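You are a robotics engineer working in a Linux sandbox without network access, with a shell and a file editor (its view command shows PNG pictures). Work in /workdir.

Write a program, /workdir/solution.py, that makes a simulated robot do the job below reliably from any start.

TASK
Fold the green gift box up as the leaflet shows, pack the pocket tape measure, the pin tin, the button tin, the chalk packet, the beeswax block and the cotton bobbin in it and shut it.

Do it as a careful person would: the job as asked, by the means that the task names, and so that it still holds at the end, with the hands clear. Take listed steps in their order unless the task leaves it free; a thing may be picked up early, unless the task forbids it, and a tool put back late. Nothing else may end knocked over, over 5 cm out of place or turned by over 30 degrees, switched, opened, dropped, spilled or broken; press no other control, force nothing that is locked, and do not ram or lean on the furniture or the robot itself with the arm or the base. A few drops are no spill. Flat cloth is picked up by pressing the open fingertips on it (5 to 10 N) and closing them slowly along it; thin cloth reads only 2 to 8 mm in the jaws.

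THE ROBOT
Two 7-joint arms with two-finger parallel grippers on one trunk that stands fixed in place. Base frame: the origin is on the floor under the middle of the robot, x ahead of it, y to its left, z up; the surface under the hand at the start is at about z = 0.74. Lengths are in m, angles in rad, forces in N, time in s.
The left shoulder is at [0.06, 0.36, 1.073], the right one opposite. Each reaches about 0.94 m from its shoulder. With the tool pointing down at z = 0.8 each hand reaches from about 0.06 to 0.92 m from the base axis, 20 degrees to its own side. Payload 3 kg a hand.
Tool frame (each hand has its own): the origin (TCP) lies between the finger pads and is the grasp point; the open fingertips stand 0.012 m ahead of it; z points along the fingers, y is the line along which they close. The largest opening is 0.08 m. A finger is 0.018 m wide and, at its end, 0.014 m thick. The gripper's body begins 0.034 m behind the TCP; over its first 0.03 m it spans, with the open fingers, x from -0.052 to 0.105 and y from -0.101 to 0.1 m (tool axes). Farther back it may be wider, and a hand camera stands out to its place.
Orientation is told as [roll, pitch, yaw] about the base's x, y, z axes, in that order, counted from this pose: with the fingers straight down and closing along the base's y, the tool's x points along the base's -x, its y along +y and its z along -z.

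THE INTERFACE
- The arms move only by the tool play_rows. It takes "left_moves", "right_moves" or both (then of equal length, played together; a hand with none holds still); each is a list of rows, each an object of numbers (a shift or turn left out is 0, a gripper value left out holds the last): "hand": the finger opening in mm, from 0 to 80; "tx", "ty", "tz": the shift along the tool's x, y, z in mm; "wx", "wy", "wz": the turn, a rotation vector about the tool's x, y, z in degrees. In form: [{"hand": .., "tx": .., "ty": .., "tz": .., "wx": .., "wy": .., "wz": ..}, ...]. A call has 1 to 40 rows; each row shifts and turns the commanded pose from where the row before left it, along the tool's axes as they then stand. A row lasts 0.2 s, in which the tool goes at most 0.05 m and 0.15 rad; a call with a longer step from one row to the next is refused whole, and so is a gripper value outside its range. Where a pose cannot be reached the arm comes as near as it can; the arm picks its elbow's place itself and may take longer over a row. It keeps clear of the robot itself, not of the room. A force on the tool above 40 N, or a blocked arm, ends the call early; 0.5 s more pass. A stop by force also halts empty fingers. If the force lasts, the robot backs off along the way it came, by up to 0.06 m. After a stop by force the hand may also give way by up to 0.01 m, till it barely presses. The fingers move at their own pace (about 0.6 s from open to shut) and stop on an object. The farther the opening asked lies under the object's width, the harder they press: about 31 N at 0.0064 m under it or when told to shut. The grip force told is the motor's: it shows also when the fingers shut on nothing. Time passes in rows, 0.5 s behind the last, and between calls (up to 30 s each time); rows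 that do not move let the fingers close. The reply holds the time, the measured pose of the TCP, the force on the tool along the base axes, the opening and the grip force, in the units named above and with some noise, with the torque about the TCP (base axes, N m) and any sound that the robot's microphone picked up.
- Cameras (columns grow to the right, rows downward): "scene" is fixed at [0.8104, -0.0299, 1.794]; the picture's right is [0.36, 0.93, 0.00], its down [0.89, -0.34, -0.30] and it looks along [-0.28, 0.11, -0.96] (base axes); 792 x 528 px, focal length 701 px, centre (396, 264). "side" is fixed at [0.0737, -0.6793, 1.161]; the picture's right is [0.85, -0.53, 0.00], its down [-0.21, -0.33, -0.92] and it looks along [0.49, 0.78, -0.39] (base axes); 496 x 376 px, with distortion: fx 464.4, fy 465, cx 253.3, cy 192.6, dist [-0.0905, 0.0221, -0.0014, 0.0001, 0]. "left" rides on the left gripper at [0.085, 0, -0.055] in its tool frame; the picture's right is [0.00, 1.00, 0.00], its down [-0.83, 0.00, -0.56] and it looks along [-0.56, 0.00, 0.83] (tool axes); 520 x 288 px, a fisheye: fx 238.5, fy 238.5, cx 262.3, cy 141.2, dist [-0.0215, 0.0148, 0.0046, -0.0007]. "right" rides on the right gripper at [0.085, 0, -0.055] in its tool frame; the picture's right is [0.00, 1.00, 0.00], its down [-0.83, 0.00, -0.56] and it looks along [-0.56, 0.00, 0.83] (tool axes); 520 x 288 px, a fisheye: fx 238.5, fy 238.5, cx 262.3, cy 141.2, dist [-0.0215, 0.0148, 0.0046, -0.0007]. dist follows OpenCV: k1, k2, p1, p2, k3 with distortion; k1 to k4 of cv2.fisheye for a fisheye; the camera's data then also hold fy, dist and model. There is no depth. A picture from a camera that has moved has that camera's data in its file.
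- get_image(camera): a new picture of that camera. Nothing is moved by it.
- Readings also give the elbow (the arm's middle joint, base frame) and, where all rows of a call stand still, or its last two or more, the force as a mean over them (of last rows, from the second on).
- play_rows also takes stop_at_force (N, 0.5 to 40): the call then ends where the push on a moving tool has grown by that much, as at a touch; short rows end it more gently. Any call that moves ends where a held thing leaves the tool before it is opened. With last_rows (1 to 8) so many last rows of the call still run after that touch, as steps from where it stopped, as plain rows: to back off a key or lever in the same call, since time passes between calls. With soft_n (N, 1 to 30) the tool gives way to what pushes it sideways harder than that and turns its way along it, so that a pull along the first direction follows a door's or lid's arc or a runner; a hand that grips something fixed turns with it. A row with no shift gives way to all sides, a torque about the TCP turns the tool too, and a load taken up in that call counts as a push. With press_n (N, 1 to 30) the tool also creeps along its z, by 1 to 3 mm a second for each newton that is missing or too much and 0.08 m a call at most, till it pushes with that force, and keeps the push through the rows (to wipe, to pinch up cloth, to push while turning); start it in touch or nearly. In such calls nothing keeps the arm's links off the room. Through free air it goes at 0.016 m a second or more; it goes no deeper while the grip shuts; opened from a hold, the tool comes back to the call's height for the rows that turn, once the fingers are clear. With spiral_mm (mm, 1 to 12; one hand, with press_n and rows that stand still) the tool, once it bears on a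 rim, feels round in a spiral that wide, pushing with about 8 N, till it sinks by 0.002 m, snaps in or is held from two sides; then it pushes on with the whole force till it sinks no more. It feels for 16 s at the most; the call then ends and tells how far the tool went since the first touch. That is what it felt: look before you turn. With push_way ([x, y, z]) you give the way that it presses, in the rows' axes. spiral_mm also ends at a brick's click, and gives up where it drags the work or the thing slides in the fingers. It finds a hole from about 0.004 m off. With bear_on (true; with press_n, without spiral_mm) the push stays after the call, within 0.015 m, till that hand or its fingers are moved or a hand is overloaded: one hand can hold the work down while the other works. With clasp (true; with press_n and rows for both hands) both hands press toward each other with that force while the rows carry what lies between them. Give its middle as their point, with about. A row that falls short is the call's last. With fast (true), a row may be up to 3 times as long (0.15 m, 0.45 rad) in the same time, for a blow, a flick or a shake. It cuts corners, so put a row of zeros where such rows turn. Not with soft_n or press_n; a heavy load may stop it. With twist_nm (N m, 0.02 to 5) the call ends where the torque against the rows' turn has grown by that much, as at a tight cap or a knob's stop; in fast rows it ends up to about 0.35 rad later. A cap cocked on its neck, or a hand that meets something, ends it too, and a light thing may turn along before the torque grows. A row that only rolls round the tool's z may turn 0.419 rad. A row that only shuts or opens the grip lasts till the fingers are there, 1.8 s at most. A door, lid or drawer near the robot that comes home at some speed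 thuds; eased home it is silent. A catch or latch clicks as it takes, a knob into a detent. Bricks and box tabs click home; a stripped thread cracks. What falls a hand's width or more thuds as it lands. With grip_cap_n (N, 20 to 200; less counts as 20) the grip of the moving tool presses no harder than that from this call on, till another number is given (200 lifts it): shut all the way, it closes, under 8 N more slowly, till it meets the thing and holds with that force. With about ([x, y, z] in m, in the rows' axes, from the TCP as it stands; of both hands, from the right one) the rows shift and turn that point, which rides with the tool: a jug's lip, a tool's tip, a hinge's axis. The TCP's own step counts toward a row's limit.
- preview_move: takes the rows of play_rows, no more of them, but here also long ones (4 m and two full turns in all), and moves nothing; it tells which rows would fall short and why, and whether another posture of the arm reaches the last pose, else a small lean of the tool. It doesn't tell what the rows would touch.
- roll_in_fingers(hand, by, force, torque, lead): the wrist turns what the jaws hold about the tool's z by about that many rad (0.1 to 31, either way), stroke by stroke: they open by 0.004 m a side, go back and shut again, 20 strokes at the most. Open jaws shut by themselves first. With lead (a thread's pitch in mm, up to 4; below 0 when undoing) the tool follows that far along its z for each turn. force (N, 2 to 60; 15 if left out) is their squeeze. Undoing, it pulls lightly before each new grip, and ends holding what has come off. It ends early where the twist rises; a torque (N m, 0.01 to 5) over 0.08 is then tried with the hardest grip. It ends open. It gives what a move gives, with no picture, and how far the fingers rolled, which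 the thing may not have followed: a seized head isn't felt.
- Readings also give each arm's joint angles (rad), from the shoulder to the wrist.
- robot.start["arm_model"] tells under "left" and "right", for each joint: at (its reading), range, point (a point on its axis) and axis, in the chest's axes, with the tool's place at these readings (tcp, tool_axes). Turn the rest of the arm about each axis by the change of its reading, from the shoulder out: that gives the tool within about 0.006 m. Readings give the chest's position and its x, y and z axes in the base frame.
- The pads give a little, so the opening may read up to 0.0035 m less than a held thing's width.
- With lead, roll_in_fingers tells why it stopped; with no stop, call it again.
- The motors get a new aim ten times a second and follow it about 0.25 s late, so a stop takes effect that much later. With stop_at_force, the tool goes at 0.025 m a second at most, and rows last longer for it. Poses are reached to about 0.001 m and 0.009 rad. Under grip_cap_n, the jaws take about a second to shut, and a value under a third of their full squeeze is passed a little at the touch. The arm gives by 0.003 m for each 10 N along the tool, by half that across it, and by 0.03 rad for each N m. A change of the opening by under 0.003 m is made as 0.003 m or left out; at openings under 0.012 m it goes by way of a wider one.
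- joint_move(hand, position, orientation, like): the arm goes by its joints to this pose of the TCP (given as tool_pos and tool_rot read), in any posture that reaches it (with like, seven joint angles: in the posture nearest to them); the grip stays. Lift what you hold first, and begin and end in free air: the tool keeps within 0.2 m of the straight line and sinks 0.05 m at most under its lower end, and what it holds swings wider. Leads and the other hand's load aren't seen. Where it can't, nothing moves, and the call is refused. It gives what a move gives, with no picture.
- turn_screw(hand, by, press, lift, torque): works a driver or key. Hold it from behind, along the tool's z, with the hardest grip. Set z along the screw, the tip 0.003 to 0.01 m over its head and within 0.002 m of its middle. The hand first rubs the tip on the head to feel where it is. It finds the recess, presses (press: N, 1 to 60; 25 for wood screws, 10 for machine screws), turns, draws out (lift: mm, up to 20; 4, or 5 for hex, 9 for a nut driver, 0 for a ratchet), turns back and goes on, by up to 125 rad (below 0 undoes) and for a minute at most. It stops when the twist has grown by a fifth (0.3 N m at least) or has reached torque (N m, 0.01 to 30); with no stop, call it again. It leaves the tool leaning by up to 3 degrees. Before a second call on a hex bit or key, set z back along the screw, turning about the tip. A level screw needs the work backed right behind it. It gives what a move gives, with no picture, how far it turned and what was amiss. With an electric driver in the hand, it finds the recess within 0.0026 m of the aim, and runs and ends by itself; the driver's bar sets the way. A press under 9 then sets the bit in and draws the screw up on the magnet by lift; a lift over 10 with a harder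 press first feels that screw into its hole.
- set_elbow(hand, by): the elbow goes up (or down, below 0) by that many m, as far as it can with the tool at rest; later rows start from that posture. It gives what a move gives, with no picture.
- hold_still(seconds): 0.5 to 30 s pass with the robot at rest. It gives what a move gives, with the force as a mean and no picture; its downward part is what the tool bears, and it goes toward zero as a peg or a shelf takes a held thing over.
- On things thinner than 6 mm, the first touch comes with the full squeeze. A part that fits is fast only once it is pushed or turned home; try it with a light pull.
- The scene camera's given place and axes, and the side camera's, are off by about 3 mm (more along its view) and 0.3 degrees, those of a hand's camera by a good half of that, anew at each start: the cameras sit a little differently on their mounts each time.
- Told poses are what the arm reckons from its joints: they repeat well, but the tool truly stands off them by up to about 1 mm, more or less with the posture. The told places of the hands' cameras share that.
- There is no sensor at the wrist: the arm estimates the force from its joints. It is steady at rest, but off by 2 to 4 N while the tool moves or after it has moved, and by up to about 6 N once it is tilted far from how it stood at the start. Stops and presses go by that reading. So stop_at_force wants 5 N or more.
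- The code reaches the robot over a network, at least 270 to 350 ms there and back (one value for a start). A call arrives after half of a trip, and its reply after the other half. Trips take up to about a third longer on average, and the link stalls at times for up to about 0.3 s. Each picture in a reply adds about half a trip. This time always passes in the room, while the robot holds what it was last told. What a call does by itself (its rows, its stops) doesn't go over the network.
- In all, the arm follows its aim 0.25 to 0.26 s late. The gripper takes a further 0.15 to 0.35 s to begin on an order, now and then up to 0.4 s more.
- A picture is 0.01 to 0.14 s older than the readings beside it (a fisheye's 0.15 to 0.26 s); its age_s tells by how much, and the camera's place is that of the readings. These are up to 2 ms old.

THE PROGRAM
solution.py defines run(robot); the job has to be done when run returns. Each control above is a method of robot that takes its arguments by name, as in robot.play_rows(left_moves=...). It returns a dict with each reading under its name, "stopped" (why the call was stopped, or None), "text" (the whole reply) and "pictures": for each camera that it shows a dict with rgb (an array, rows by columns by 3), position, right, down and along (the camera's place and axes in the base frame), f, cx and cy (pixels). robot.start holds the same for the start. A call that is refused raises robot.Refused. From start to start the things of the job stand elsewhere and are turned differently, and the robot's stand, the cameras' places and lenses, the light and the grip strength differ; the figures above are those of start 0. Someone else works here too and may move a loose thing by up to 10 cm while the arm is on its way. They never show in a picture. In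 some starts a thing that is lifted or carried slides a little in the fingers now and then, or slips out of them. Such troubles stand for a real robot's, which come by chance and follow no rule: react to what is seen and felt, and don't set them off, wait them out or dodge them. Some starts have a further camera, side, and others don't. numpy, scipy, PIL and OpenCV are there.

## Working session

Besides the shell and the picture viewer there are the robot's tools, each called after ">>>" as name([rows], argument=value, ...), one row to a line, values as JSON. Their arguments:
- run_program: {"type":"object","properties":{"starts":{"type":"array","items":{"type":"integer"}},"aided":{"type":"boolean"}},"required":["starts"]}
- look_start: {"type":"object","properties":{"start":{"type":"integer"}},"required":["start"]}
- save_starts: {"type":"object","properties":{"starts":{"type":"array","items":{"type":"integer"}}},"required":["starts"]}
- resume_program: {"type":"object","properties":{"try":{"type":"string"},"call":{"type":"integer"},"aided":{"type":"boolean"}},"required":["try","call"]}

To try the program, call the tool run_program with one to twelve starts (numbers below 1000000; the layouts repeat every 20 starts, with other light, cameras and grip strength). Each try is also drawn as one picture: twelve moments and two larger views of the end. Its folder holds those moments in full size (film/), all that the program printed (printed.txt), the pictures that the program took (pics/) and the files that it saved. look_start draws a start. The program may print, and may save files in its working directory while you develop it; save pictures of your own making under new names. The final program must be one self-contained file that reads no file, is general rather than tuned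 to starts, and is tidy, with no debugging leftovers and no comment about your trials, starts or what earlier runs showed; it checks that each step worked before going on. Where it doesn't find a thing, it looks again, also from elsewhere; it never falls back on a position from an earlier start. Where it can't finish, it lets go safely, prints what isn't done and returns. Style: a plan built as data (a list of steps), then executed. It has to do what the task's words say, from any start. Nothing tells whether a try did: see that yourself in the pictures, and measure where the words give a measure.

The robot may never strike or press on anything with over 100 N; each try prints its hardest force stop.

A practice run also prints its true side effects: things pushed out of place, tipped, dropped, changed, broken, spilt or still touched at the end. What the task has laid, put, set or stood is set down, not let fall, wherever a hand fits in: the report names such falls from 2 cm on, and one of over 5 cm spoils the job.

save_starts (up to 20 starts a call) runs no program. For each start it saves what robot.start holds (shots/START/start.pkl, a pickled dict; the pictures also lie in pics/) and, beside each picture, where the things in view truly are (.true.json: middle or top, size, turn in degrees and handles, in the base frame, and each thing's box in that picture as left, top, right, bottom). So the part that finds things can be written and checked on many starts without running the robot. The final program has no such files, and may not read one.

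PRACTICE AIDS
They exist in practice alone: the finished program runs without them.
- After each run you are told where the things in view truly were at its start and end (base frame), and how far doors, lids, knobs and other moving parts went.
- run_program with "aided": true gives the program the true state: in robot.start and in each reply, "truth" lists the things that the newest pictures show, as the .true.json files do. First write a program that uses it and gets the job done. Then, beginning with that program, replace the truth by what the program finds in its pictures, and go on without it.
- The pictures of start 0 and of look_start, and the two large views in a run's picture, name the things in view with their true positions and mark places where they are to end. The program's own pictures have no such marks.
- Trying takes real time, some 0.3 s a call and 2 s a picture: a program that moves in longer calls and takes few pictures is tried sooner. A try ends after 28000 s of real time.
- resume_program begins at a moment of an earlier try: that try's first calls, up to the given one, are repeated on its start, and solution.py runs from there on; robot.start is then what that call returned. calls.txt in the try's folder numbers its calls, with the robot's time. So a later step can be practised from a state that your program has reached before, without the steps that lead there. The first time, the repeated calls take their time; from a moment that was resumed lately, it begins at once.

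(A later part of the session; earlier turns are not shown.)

View /workdir/tmp/m1.jpg

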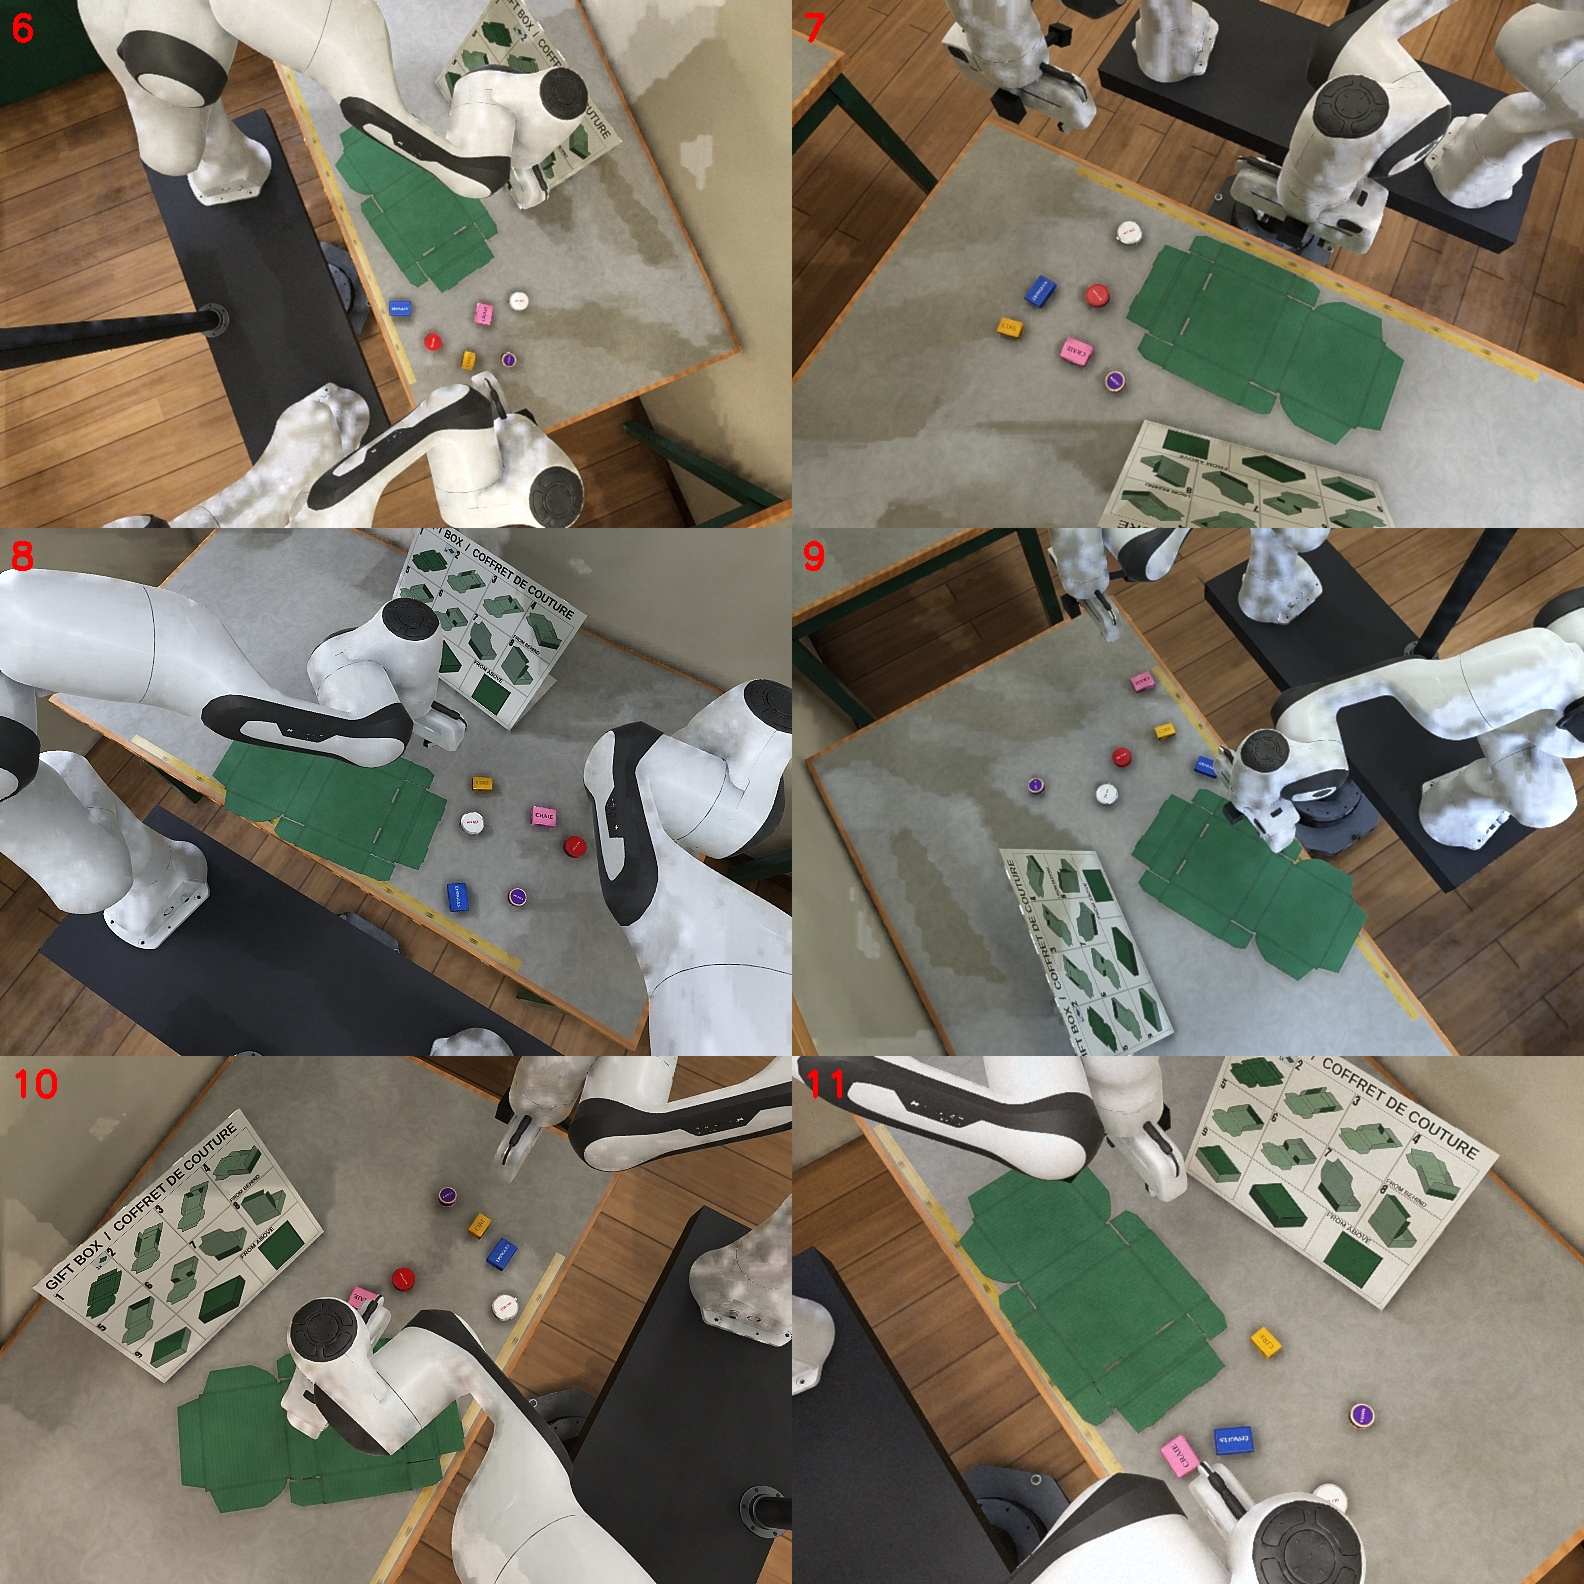

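View /workdir/tmp/m2.jpg

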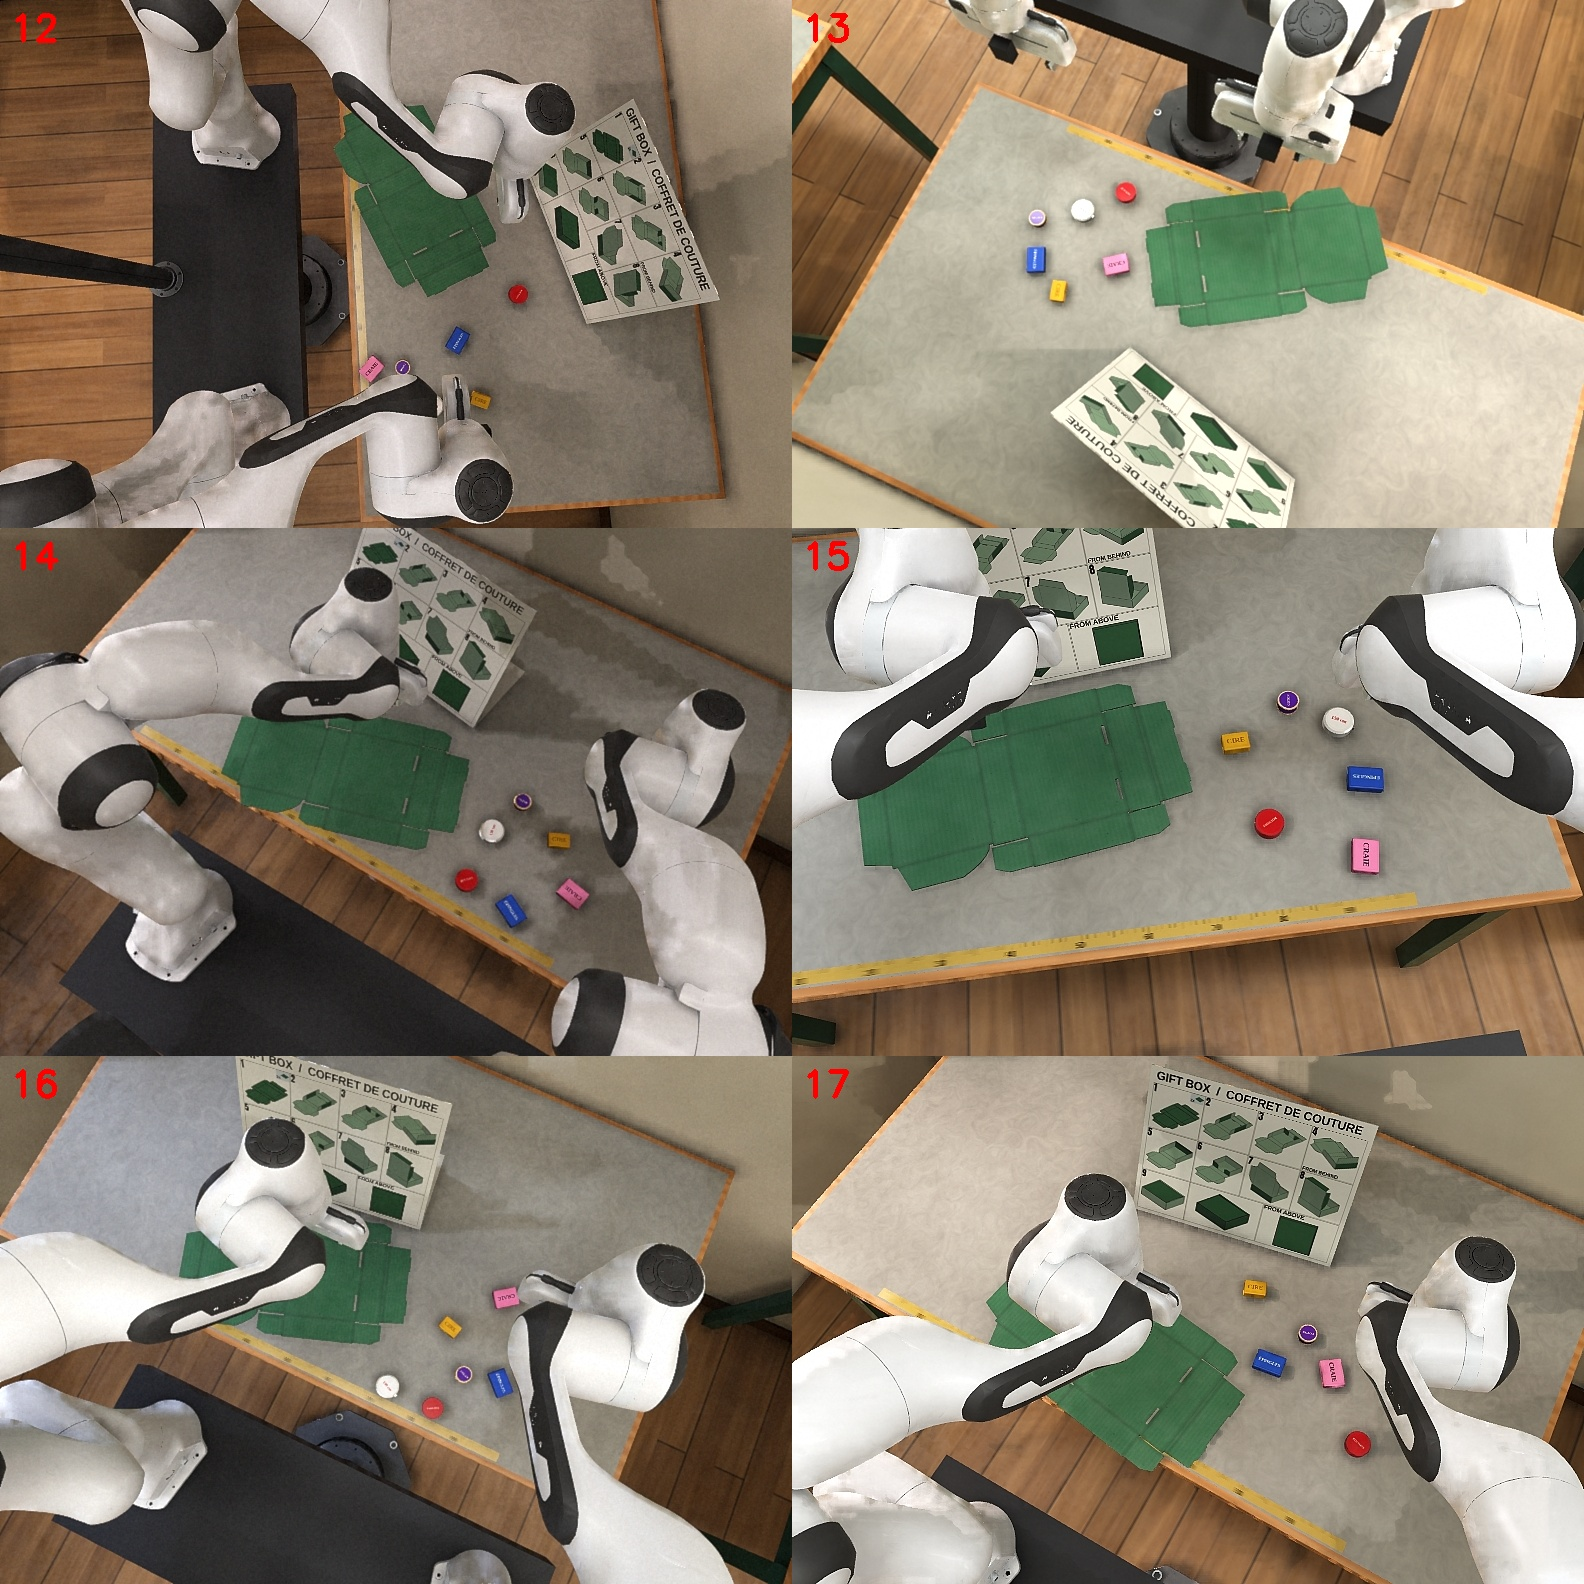

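```bash
cd /workdir; python3 - <<'E'
import json,pickle,glob,numpy as np
from collections import defaultdict
A=defaultdict(list)
for s in range(20):
    T={}
    for f in glob.glob(f'shots/{s}/pics/*.true.json'):
        for x in json.load(open(f))['things']: T[x['name']]=x
    b=T['green gift box'];a=np.radians(b['yaw']);R=np.array([[np.cos(a),np.sin(a),0],[-np.sin(a),np.cos(a),0],[0,0,1]])
    c=np.array(b['centre']);c[2]=0
    for n,x in T.items():
        if n.startswith('green'):
            for k in ('centre','pivot','top'):
                if k in x: A[n,k].append(R@(np.array(x[k])-c))
            if 'handles' in x: A[n,'h'].append(R@(np.array(x['handles'][0])-c))
            if 'axis' in x: A[n,'axis'].append(R@np.array(x['axis']))
            if 'shut_open' in x: A[n,'so'].append(x['shut_open'])
            if 'now' in x: A[n,'now'].append([x['now']])
for k in sorted(A): print(k,len(A[k]),np.round(np.mean(A[k],0),4),np.round(np.std(A[k],0),4))
E
```

```text
('green gift box', 'centre') 20 [0.    0.    0.741] [0. 0. 0.]
('green gift box back wall', 'axis') 20 [ 1.0007e+00 -3.0000e-04  0.0000e+00] [0.0026 0.005  0.    ]
('green gift box back wall', 'centre') 20 [-0.     0.107  0.741] [0.0007 0.0005 0.    ]
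('green gift box back wall', 'now') 20 [0.] [0.]
('green gift box back wall', 'pivot') 20 [-0.      0.0817  0.741 ] [0.0006 0.0004 0.    ]
('green gift box back wall', 'so') 20 [90.  0.] [0. 0.]
('green gift box front wall', 'axis') 20 [-1.0007e+00  3.0000e-04  0.0000e+00] [0.0026 0.005  0.    ]
('green gift box front wall', 'centre') 20 [-1.000e-04 -1.068e-01  7.410e-01] [0.0007 0.0004 0.    ]
('green gift box front wall', 'now') 20 [0.] [0.]
('green gift box front wall', 'pivot') 20 [-1.00e-04 -8.16e-02  7.41e-01] [0.0005 0.0004 0.    ]
('green gift box front wall', 'so') 20 [90.  0.] [0. 0.]
('green gift box inner wall', 'axis') 12 [-1.0013e+00  4.0000e-04  0.0000e+00] [0.0025 0.0031 0.    ]
('green gift box inner wall', 'centre') 12 [-2.000e-04 -1.628e-01  7.410e-01] [0.0007 0.0006 0.    ]
('green gift box inner wall', 'h') 12 [-2.000e-04 -1.796e-01  7.410e-01] [0.001  0.0005 0.    ]
('green gift box inner wall', 'now') 12 [0.] [0.]
('green gift box inner wall', 'pivot') 12 [-2.000e-04 -1.382e-01  7.410e-01] [0.0008 0.0003 0.    ]
('green gift box inner wall', 'so') 12 [90.  0.] [0. 0.]
('green gift box inside', 'top') 20 [-1.00e-04  1.80e-03  7.43e-01] [0.0003 0.0004 0.    ]
('green gift box left back ear', 'axis') 10 [1.0002e+00 7.0000e-04 0.0000e+00] [0.0026 0.0062 0.    ]
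('green gift box left back ear', 'centre') 10 [-0.1165  0.1062  0.741 ] [0.0008 0.0009 0.    ]
('green gift box left back ear', 'h') 10 [-0.1066  0.1276  0.741 ] [0.0011 0.0006 0.    ]
('green gift box left back ear', 'now') 10 [0.] [0.]
('green gift box left back ear', 'pivot') 10 [-0.1174  0.0782  0.741 ] [0.0007 0.0007 0.    ]
('green gift box left back ear', 'so') 10 [90.  0.] [0. 0.]
('green gift box left front ear', 'axis') 10 [-0.9999 -0.0014  0.    ] [0.0028 0.0057 0.    ]
('green gift box left front ear', 'centre') 10 [-0.1166 -0.1076  0.741 ] [0.0008 0.0005 0.    ]
('green gift box left front ear', 'h') 10 [-0.1064 -0.1304  0.741 ] [0.0007 0.0004 0.    ]
('green gift box left front ear', 'now') 10 [0.] [0.]
('green gift box left front ear', 'pivot') 10 [-0.1173 -0.0785  0.741 ] [0.0005 0.0006 0.    ]
('green gift box left front ear', 'so') 10 [90.  0.] [0. 0.]
('green gift box left lid wing', 'axis') 2 [0.0022 0.9974 0.    ] [0.0052 0.0026 0.    ]
('green gift box left lid wing', 'centre') 2 [-0.1066  0.2115  0.741 ] [0.0013 0.0003 0.    ]
('green gift box left lid wing', 'h') 2 [-0.121  0.223  0.741] [0.0009 0.0002 0.    ]
('green gift box left lid wing', 'now') 2 [0.] [0.]
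('green gift box left lid wing', 'pivot') 2 [-0.0871  0.2082  0.741 ] [0.0008 0.0004 0.    ]
('green gift box left lid wing', 'so') 2 [90.  0.] [0. 0.]
('green gift box left side', 'axis') 16 [1.000e-04 1.001e+00 0.000e+00] [0.0055 0.0027 0.    ]
('green gift box left side', 'centre') 16 [-1.168e-01  1.000e-04  7.410e-01] [0.0004 0.0007 0.    ]
('green gift box left side', 'now') 16 [0.] [0.]
('green gift box left side', 'pivot') 16 [-9.15e-02  2.00e-04  7.41e-01] [0.0004 0.0006 0.    ]
('green gift box left side', 'so') 16 [90.  0.] [0. 0.]
('green gift box lid', 'axis') 5 [ 0.999  -0.0032  0.    ] [0.0021 0.0043 0.    ]
('green gift box lid', 'centre') 5 [3.000e-04 2.083e-01 7.410e-01] [0.0008 0.0004 0.    ]
('green gift box lid', 'now') 5 [0.] [0.]
('green gift box lid', 'pivot') 5 [3.000e-04 1.317e-01 7.410e-01] [0.0008 0.0005 0.    ]
('green gift box lid', 'so') 5 [90.  0.] [0. 0.]
('green gift box right back ear', 'axis') 12 [ 1.0006e+00 -5.0000e-04  0.0000e+00] [0.0019 0.0055 0.    ]
('green gift box right back ear', 'centre') 12 [0.1165 0.1063 0.741 ] [0.0008 0.0007 0.    ]
('green gift box right back ear', 'h') 12 [0.1121 0.1279 0.741 ] [0.0008 0.0006 0.    ]
('green gift box right back ear', 'now') 12 [0.] [0.]
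('green gift box right back ear', 'pivot') 12 [0.1173 0.0783 0.741 ] [0.0007 0.0007 0.    ]
('green gift box right back ear', 'so') 12 [90.  0.] [0. 0.]
('green gift box right front ear', 'axis') 12 [-1.0013  0.0011  0.    ] [0.0026 0.0035 0.    ]
('green gift box right front ear', 'centre') 12 [ 0.1163 -0.1074  0.741 ] [0.0007 0.0007 0.    ]
('green gift box right front ear', 'h') 12 [ 0.1119 -0.1302  0.741 ] [0.0008 0.0006 0.    ]
('green gift box right front ear', 'now') 12 [0.] [0.]
('green gift box right front ear', 'pivot') 12 [ 0.1171 -0.0782  0.741 ] [0.0007 0.0005 0.    ]
('green gift box right front ear', 'so') 12 [90.  0.] [0. 0.]
('green gift box right lid wing', 'axis') 1 [-0.0049 -1.0004  0.    ] [0. 0. 0.]
('green gift box right lid wing', 'centre') 1 [0.1064 0.2114 0.741 ] [0. 0. 0.]
('green gift box right lid wing', 'h') 1 [0.1219 0.2229 0.741 ] [0. 0. 0.]
('green gift box right lid wing', 'now') 1 [0.] [0.]
('green gift box right lid wing', 'pivot') 1 [0.0873 0.2081 0.741 ] [0. 0. 0.]
('green gift box right lid wing', 'so') 1 [90.  0.] [0. 0.]
('green gift box right side', 'axis') 16 [-2.0000e-04 -1.0011e+00  0.0000e+00] [0.005  0.0021 0.    ]
('green gift box right side', 'centre') 16 [ 0.1167 -0.      0.741 ] [0.0005 0.0007 0.    ]
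('green gift box right side', 'now') 16 [0.] [0.]
('green gift box right side', 'pivot') 16 [ 9.14e-02 -1.00e-04  7.41e-01] [0.0004 0.0006 0.    ]
('green gift box right side', 'so') 16 [90.  0.] [0. 0.]
('green gift box wall top', 'axis') 18 [-1.0008  0.      0.    ] [0.0027 0.005  0.    ]
('green gift box wall top', 'centre') 18 [-1.000e-04 -1.351e-01  7.410e-01] [0.0008 0.0003 0.    ]
('green gift box wall top', 'now') 18 [0.] [0.]
('green gift box wall top', 'pivot') 18 [-2.000e-04 -1.315e-01  7.410e-01] [0.0007 0.0004 0.    ]
('green gift box wall top', 'so') 18 [90.  0.] [0. 0.]
```

```bash
cd /workdir; mkdir -p dev; cat > dev/lib0.py <<'E'
import numpy as np, cv2, pickle
from scipy.spatial.transform import Rotation as Rot
R0=np.diag([-1.,1.,-1.])
def rpy2R(r): return Rot.from_euler('xyz',r).as_matrix()@R0
def R2rpy(R): return Rot.from_matrix(R@R0).as_euler('xyz')
def ori(roll=0,pitch=0,yaw=0): return rpy2R(np.radians([roll,pitch,yaw]))
class Bot:
    def __init__(s,robot):
        s.r=robot; s.last=robot.start; s.cmd={}
        for h in('left','right'): s.sync(h)
    def meas(s,h): return np.array(s.last[h+'_tool_pos']),rpy2R(s.last[h+'_tool_rot'])
    def sync(s,h): s.cmd[h]=s.meas(h)
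    def row(s,a,b):
        t=a[1].T@(b[0]-a[0])*1000; w=np.degrees(Rot.from_matrix(a[1].T@b[1]).as_rotvec())
        return dict(zip(('tx','ty','tz','wx','wy','wz'),map(float,[*t,*w])))
    def line(s,a,b,v=0.04,w=0.13,n=None):
        rv=Rot.from_matrix(a[1].T@b[1]).as_rotvec()
        n=n or max(1,int(np.ceil(max(np.linalg.norm(b[0]-a[0])/v,np.linalg.norm(rv)/w))))
        return [(a[0]+(b[0]-a[0])*k/n,a[1]@Rot.from_rotvec(rv*k/n).as_matrix()) for k in range(1,n+1)]
    def play(s,paths,grip={},**kw):
        n=max(len(p) for p in paths.values())
        for i in range(0,n,40):
            args={}
            for h,p in paths.items():
                p=(list(p)+[p[-1]]*(n-len(p)))[i:i+40]; rows=[]
                for q in p:
                    r=s.row(s.cmd[h],q); s.cmd[h]=q[:2]
                    if len(q)>2: r['hand']=float(q[2])
                    rows.append(r)
                if h in grip and i==0: rows[0]['hand']=grip[h]
                args[h+'_moves']=rows
            s.last=s.r.play_rows(**args,**kw)
            if s.last['stopped']:
                for h in paths: s.sync(h)
                break
        return s.last
    def go(s,h,p,R=None,grip=None,v=0.04,w=0.13,**kw):
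        R=s.cmd[h][1] if R is None else R
        return s.play({h:s.line(s.cmd[h],(np.array(p,float),R),v,w)},{} if grip is None else {h:grip},**kw)
    def pic(s,c):
        r=s.r.get_image(camera=c); s.picr=r; return r['pictures'][c]
E
cat > dev/e1.py <<'E'
def run(robot):
    b=Bot(robot)
    T={t['name']:t for t in robot.start['truth']}
    print(robot.start['truth'])
    a=np.radians(-79); u=np.array([np.cos(a),np.sin(a),0]); n=np.array([-u[1],u[0],0])
    c=np.array([0.844,0.187,0.74])
    print(u,n)
    R=ori(0,-20,11)
    camoff=R@np.array([0.085,0,-0.055])
    r=b.go('left',c-n*0.33+[0,0,0.30]-camoff,R); print(r['text'],r['pictures'].keys())
    b.pic('left')
    for du,dn,z in [(-0.1,0.16,0.28),(0.1,0.16,0.28),(0.1,0.215,0.2),(-0.1,0.215,0.2)]:
        r=b.go('left',c+u*du-n*dn+[0,0,z]-camoff,R); print(r['text'])
        b.pic('left')
    b.go('left',[0.5,0.1,1.0],ori(0,34,0))
    for y in (0.0,0.15,0.33):
        R=ori(0,34,0)
        r=b.go('left',np.array([0.576,y,0.74+0.26])-R@np.array([0.085,0,-0.055]),R); print(r['text'])
        b.pic('left')
E
cat dev/lib0.py dev/e1.py > solution.py
```

```text
(no output)
```

>>> run_program(starts=[2], aided=true)

```text
start 2: the program ran to its end; ended at 21 s after 17 calls; force stops 0; side effects: none; picture: runs/002_start2/film.png
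truly, at the start (base frame, m): green gift box middle [0.576, 0.108, 0.741], turned 1.0 degrees; pocket tape measure middle [0.693, -0.276, 0.749], turned 45.0 degrees; green gift box inside top [0.576, 0.11, 0.743], turned 1.0 degrees; pin tin middle [0.445, -0.156, 0.748], turned 139.0 degrees; button tin middle [0.591, -0.237, 0.749], turned -126.0 degrees; chalk packet middle [0.522, -0.208, 0.748], turned -87.0 degrees; beeswax block middle [0.703, -0.094, 0.749], turned -169.0 degrees; cotton bobbin middle [0.497, -0.316, 0.749], turned -149.0 degrees; green gift box back wall middle [0.575, 0.215, 0.741], turned to -0.0 degrees (shut 90.0, open 0.0); green gift box right side middle [0.693, 0.109, 0.741], turned to 0.0 degrees (shut 90.0, open 0.0); green gift box right back ear middle [0.692, 0.216, 0.741], turned to 0.0 degrees (shut 90.0, open 0.0); green gift box left side middle [0.46, 0.107, 0.741], turned to 0.0 degrees (shut 90.0, open 0.0); green gift box left back ear middle [0.459, 0.213, 0.741], turned to 0.0 degrees (shut 90.0, open 0.0); leaflet middle [0.844, 0.187, 0.873], turned -79.0 degrees; green gift box front wall middle [0.578, 0.001, 0.741], turned to -0.0 degrees (shut 90.0, open 0.0); green gift box lid middle [0.574, 0.316, 0.741], turned to 0.0 degrees (shut 90.0, open 0.0)
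truly, at the end (base frame, m): green gift box middle [0.576, 0.108, 0.741], turned 1.0 degrees; pocket tape measure middle [0.693, -0.276, 0.749], turned 45.0 degrees; green gift box inside top [0.576, 0.11, 0.743], turned 1.0 degrees; pin tin middle [0.445, -0.156, 0.748], turned 139.0 degrees; button tin middle [0.591, -0.237, 0.749], turned -126.0 degrees; chalk packet middle [0.522, -0.208, 0.748], turned -87.0 degrees; beeswax block middle [0.703, -0.094, 0.749], turned -169.0 degrees; cotton bobbin middle [0.497, -0.316, 0.749], turned -149.0 degrees; green gift box lid middle [0.574, 0.316, 0.741], turned to 0.0 degrees (shut 90.0, open 0.0); green gift box right lid wing middle [0.681, 0.321, 0.741], turned to 0.0 degrees (shut 90.0, open 0.0); green gift box lid flap middle [0.573, 0.413, 0.741], turned to 0.0 degrees (shut 90.0, open 0.0); green gift box back wall middle [0.575, 0.215, 0.741], turned to -0.0 degrees (shut 90.0, open 0.0); green gift box right back ear middle [0.692, 0.216, 0.741], turned to 0.0 degrees (shut 90.0, open 0.0); green gift box left lid wing middle [0.468, 0.319, 0.741], turned to 0.0 degrees (shut 90.0, open 0.0); green gift box left back ear middle [0.459, 0.213, 0.741], turned to 0.0 degrees (shut 90.0, open 0.0); leaflet middle [0.844, 0.187, 0.873], turned -79.0 degrees
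truly, parts that move: green gift box back wall turns from 90 (shut) to 0 (open) degrees: -0 at the start, -0 to -0 on the way, -0 at the end; green gift box right side turns from 90 (shut) to 0 (open) degrees: 0 at the start, 0 to 0 on the way, 0 at the end; green gift box right back ear turns from 90 (shut) to 0 (open) degrees: 0 at the start, 0 to 0 on the way, 0 at the end; green gift box left side turns from 90 (shut) to 0 (open) degrees: 0 at the start, 0 to 0 on the way, 0 at the end; green gift box left back ear turns from 90 (shut) to 0 (open) degrees: 0 at the start, 0 to 0 on the way, 0 at the end; green gift box front wall turns from 90 (shut) to 0 (open) degrees: -0 at the start, -0 to -0 on the way, -0 at the end; green gift box lid turns from 90 (shut) to 0 (open) degrees: 0 at the start, 0 to 0 on the way, 0 at the end; green gift box right front ear turns from 90 (shut) to 0 (open) degrees: -0 at the start, -0 to -0 on the way, -0 at the end
 tool's z of: [4.712, -2.269]
chest position: [0.0001, -0.0, 1.0729]
chest axes: [[1.0, 0.0, 0.0], [0.0, 1.0, 0.0001], [0.0, -0.0001, 1.0]]
time: 15.3
left_tool_pos: [0.6155, -0.0003, 0.9075]
left_tool_rot: [0.002, 0.595, 0.002]
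left_force: [0.1, 0.2, 1.4]
left_wrist_torque: [0.0, 0.0, 0.19]
left_grip_width: 0.08
left_grasp_force: 0.1
left_joint angles: [0.335, 0.934, 0.26, 1.065, 0.089, 1.679, 0.536]
left_elbow: [0.3378, 0.241, 1.1972]
right_tool_pos: [0.576, -0.3875, 1.0001]
right_tool_rot: [0.0, -0.002, 0.0]
right_force: [0.0, 1.4, -0.7]
right_wrist_torque: [-0.04, 0.01, -0.11]
right_grip_width: 0.08
right_grasp_force: 0.0
right_joint angles: [-0.037, -0.005, -0.017, 2.271, 0.0, 0.874, -0.054]
right_elbow: [0.1411, -0.3639, 1.3892]
left joints allow a turn about the tool's z of: [4.538, -1.571]
chest position: [-0.0001, 0.0002, 1.0729]
chest axes: [[1.0, 0.0, 0.0002], [0.0, 1.0, -0.0001], [-0.0002, 0.0001, 1.0]]
time: 17.4
left_tool_pos: [0.6151, 0.1497, 0.9062]
left_tool_rot: [-0.003, 0.595, 0.0]
left_force: [0.2, -0.6, -0.4]
left_wrist_torque: [-0.03, 0.13, -0.05]
left_grip_width: 0.08
left_grasp_force: 0.0
left_joint angles: [0.117, 0.693, 0.241, 1.475, 0.044, 1.552, 0.335]
left_elbow: [0.3199, 0.3099, 1.2652]
right_tool_pos: [0.5763, -0.3878, 0.9998]
right_tool_rot: [0.0, 0.0, 0.0]
right_force: [0.3, 1.5, -0.8]
right_wrist_torque: [-0.13, 0.05, -0.09]
right_grip_width: 0.08
right_grasp_force: 0.0
right_joint angles: [-0.037, -0.003, -0.017, 2.271, 0.0, 0.876, -0.054]
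right_elbow: [0.1411, -0.3639, 1.3892]
left joints allow a turn about the tool's z of: [4.538, -1.92]
chest position: [0.0002, -0.0001, 1.0729]
chest axes: [[1.0, 0.0001, -0.0001], [-0.0001, 1.0, 0.0002], [0.0001, -0.0002, 1.0]]
time: 20.5
left_tool_pos: [0.6163, 0.3282, 0.9061]
left_tool_rot: [0.0, 0.595, 0.0]
left_force: [0.0, -0.8, 1.0]
left_wrist_torque: [0.16, 0.03, -0.06]
left_grip_width: 0.08
left_grasp_force: 0.0
left_joint angles: [-0.066, 0.59, 0.136, 1.628, -0.035, 1.524, 0.084]
left_elbow: [0.304, 0.3649, 1.2898]
right_tool_pos: [0.5763, -0.388, 0.9997]
right_tool_rot: [0.0, 0.0, 0.0]
right_force: [0.6, 1.0, -0.1]
right_wrist_torque: [-0.05, 0.05, -0.08]
right_grip_width: 0.08
right_grasp_force: 0.1
right_joint angles: [-0.037, -0.003, -0.017, 2.271, 0.0, 0.874, -0.054]
right_elbow: [0.1411, -0.3639, 1.3892]
left joints allow a turn about the tool's z of: [4.363, -2.094]
chest position: [0.0001, 0.0001, 1.0729]
chest axes: [[1.0, 0.0, 0.0], [0.0, 1.0, 0.0], [0.0, 0.0, 1.0]]
```

```bash
cd /workdir; ls -R runs/002_start2; cat runs/002_start2/calls.txt; head -c 3000 runs/002_start2/printed.txt | cut -c1-600
```

```text
runs/002_start2:
calls.txt
film
film.png
pics
printed.txt
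solution.py

runs/002_start2/film:
00_0s.png
01_0s.png
02_6s.png
03_6s.png
04_6s.png
05_13s.png
06_13s.png
07_20s.png
08_20s.png
09_20s.png
10_21s.png
11_21s.png

runs/002_start2/pics:
000_left.json
000_left.png
000_right.json
000_right.png
000_scene.json
000_scene.png
000_side.json
000_side.png
002_left.json
002_left.png
004_left.json
004_left.png
007_left.json
007_left.png
009_left.json
009_left.png
011_left.json
011_left.png
015_left.json
015_left.png
017_left.json
017_left.png
020_left.json
020_left.png
1 1.5 s play_rows
2 1.8 s get_image
3 3.8 s play_rows
4 4.2 s get_image
5 6.1 s play_rows
6 6.5 s get_image
7 8.1 s play_rows
8 8.4 s get_image
9 10.6 s play_rows
10 10.9 s get_image
11 13.5 s play_rows
12 15.3 s play_rows
13 15.6 s get_image
14 17.4 s play_rows
15 17.7 s get_image
16 20.5 s play_rows
17 20.8 s get_image
[{'name': 'green gift box', 'centre': [0.576, 0.108, 0.741], 'size': [0.183, 0.163, 0.003], 'yaw': 1.0, 'tilt': 0, 'foot_top_z': [0.74, 0.743]}, {'name': 'pocket tape measure', 'centre': [0.693, -0.276, 0.749], 'size': [0.05, 0.05, 0.018], 'yaw': 45.0, 'tilt': 0, 'foot_top_z': [0.74, 0.758]}, {'name': 'green gift box inside', 'top': [0.576, 0.11, 0.743], 'size': [0.156, 0.126], 'yaw': 1.0}, {'name': 'pin tin', 'centre': [0.445, -0.156, 0.748], 'size': [0.056, 0.038, 0.017], 'yaw': 139.0, 'tilt': 0, 'foot_top_z': [0.74, 0.757]}, {'name': 'button tin', 'centre': [0.591, -0.237, 0.749], 'size': [
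[ 0.190809   -0.98162718  0.        ] [0.98162718 0.190809   0.        ]
time: 1.5
left_tool_pos: [0.6166, 0.1423, 1.0171]
left_tool_rot: [0.002, -0.346, 0.19]
left_force: [0.4, 0.3, 0.6]
left_wrist_torque: [0.19, 0.15, 0.19]
left_grip_width: 0.08
left_grasp_force: 0.1
left_joint angles: [0.295, 0.096, 0.103, 2.185, -0.36, 0.6, 0.857]
left_elbow: [0.1639, 0.3191, 1.3801
```

View /workdir/runs/002_start2/film.png

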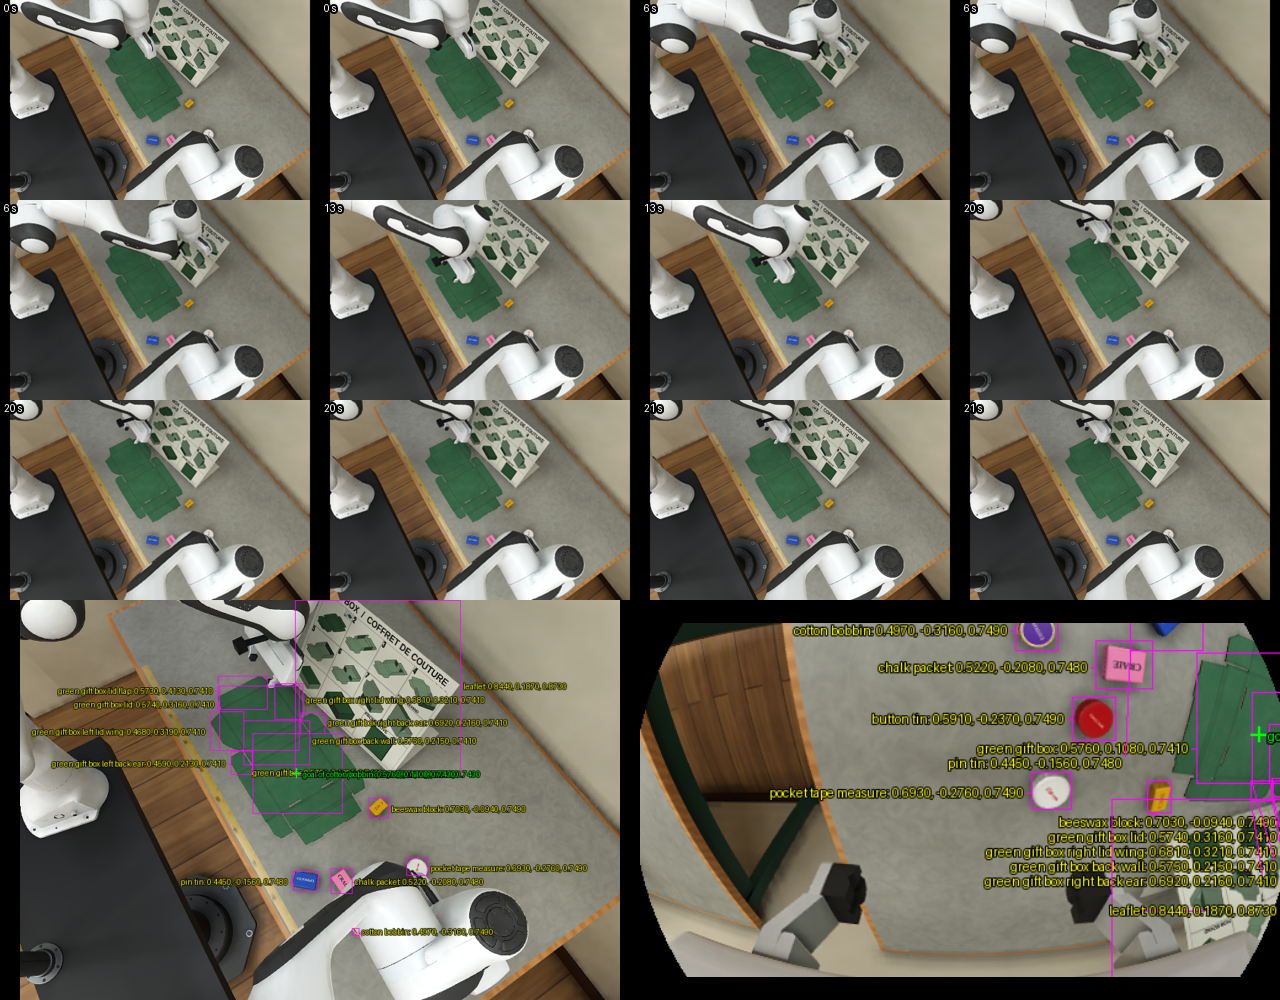

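```bash
cd /workdir; python3 - <<'E'
import cv2,numpy as np
d='runs/002_start2/pics/'
ims=[cv2.resize(cv2.imread(d+f'{k:03d}_left.png'),None,fx=1.8,fy=1.8,interpolation=cv2.INTER_CUBIC) for k in (4,7,11,9)]
cv2.imwrite('tmp/a.png',np.vstack([np.hstack(ims[:2]),np.hstack(ims[2:])]))
E
```

```text
(no output)
```

View /workdir/tmp/a.png

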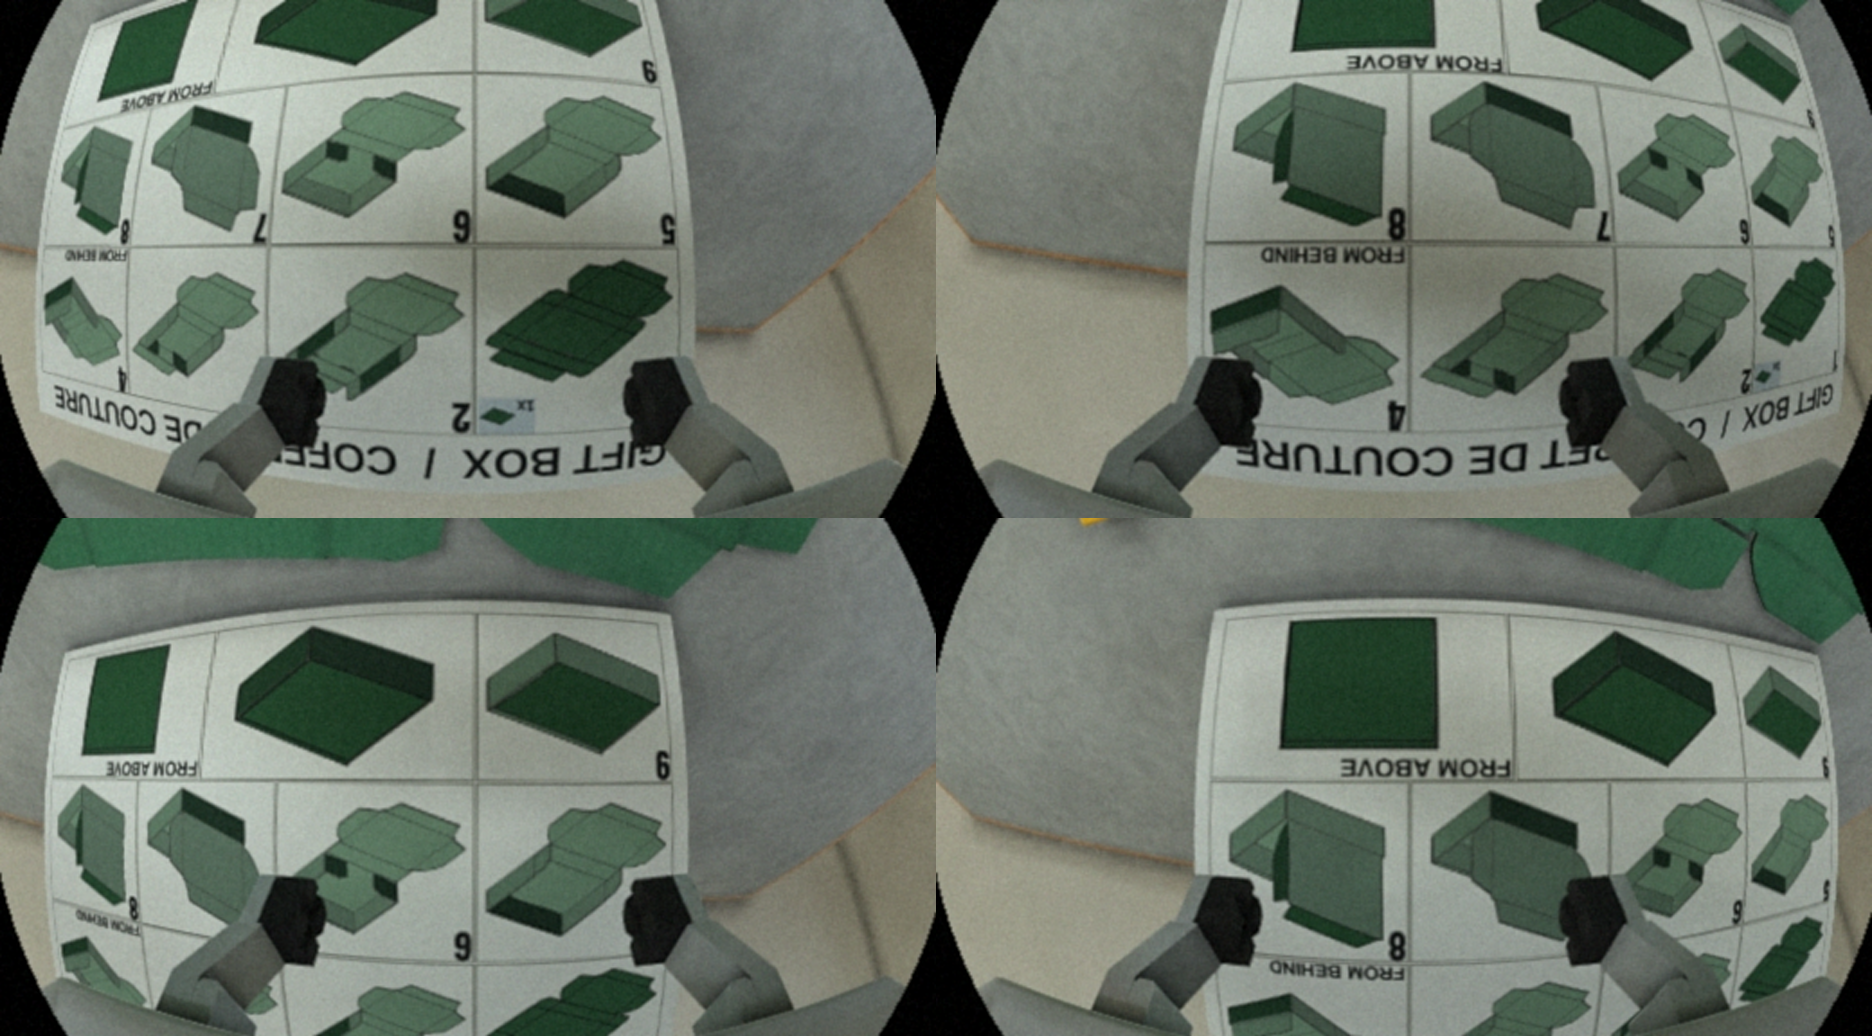

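```bash
cd /workdir; cat > dev/cam.py <<'E'
import cv2,numpy as np,json
def load(path):
    p=json.load(open(path[:-4]+'.json')); p['rgb']=cv2.imread(path)[:,:,::-1].copy(); return p
def project(p,X):
    X=np.asarray(X,float); d=X-np.asarray(p['position'])
    x,y,z=d@np.asarray(p['right']),d@np.asarray(p['down']),d@np.asarray(p['along'])
    fy=p.get('fy',p['f'])
    if p.get('model')=='fisheye':
        r=np.hypot(x,y)+1e-12; t=np.arctan2(r,z); k=p['dist']; t2=t*t
        td=t*(1+t2*(k[0]+t2*(k[1]+t2*(k[2]+t2*k[3]))))
        td=np.where(t>1.5,9,td)
        u,v=x/r*td,y/r*td
    else:
        u,v=x/z,y/z
        if 'dist' in p:
            k1,k2,p1,p2,k3=p['dist']; r2=u*u+v*v; s=1+r2*(k1+r2*(k2+r2*k3))
            u,v=u*s+2*p1*u*v+p2*(r2+2*u*u),v*s+p1*(r2+2*v*v)+2*p2*u*v
    return np.stack([p['f']*u+p['cx'],fy*v+p['cy']],-1)
def ortho(p,c,yaw,xr,yr,res,z):
    # picture's right = +X box, up = +Y box
    xs=np.arange(xr[0],xr[1],res); ys=np.arange(yr[1],yr[0],-res)
    X,Y=np.meshgrid(xs,ys); ca,sa=np.cos(yaw),np.sin(yaw)
    W=np.stack([c[0]+ca*X-sa*Y,c[1]+sa*X+ca*Y,np.full_like(X,z)],-1)
    uv=project(p,W).astype(np.float32)
    return cv2.remap(p['rgb'],uv[...,0],uv[...,1],cv2.INTER_CUBIC)
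E
python3 - <<'E'
import sys; sys.path.insert(0,'dev')
from cam import *
d='runs/002_start2/pics/'
out=[]
for k,yr in ((20,(0.19,0.35)),(17,(-0.03,0.19)),(15,(-0.21,-0.03))):
    out.append(ortho(load(d+f'{k:03d}_left.png'),[0.576,0.108],np.radians(1),(-0.16,0.16),yr,0.0004,0.742))
im=np.vstack(out); im=np.clip(im*1.7,0,255).astype(np.uint8)
for x in range(-160,161,20):
    cv2.line(im,(int((x+160)/0.4),0),(int((x+160)/0.4),8),(255,0,0)); cv2.putText(im,str(x),(int((x+160)/0.4)-10,22),0,0.4,(255,0,0))
for y in range(-200,351,20):
    cv2.line(im,(0,int((350-y)/0.4)),(8,int((350-y)/0.4)),(255,0,0)); cv2.putText(im,str(y),(10,int((350-y)/0.4)+4),0,0.4,(255,0,0))
cv2.imwrite('tmp/a.png',im[:,:,::-1])
E
```

```text
(no output)
```

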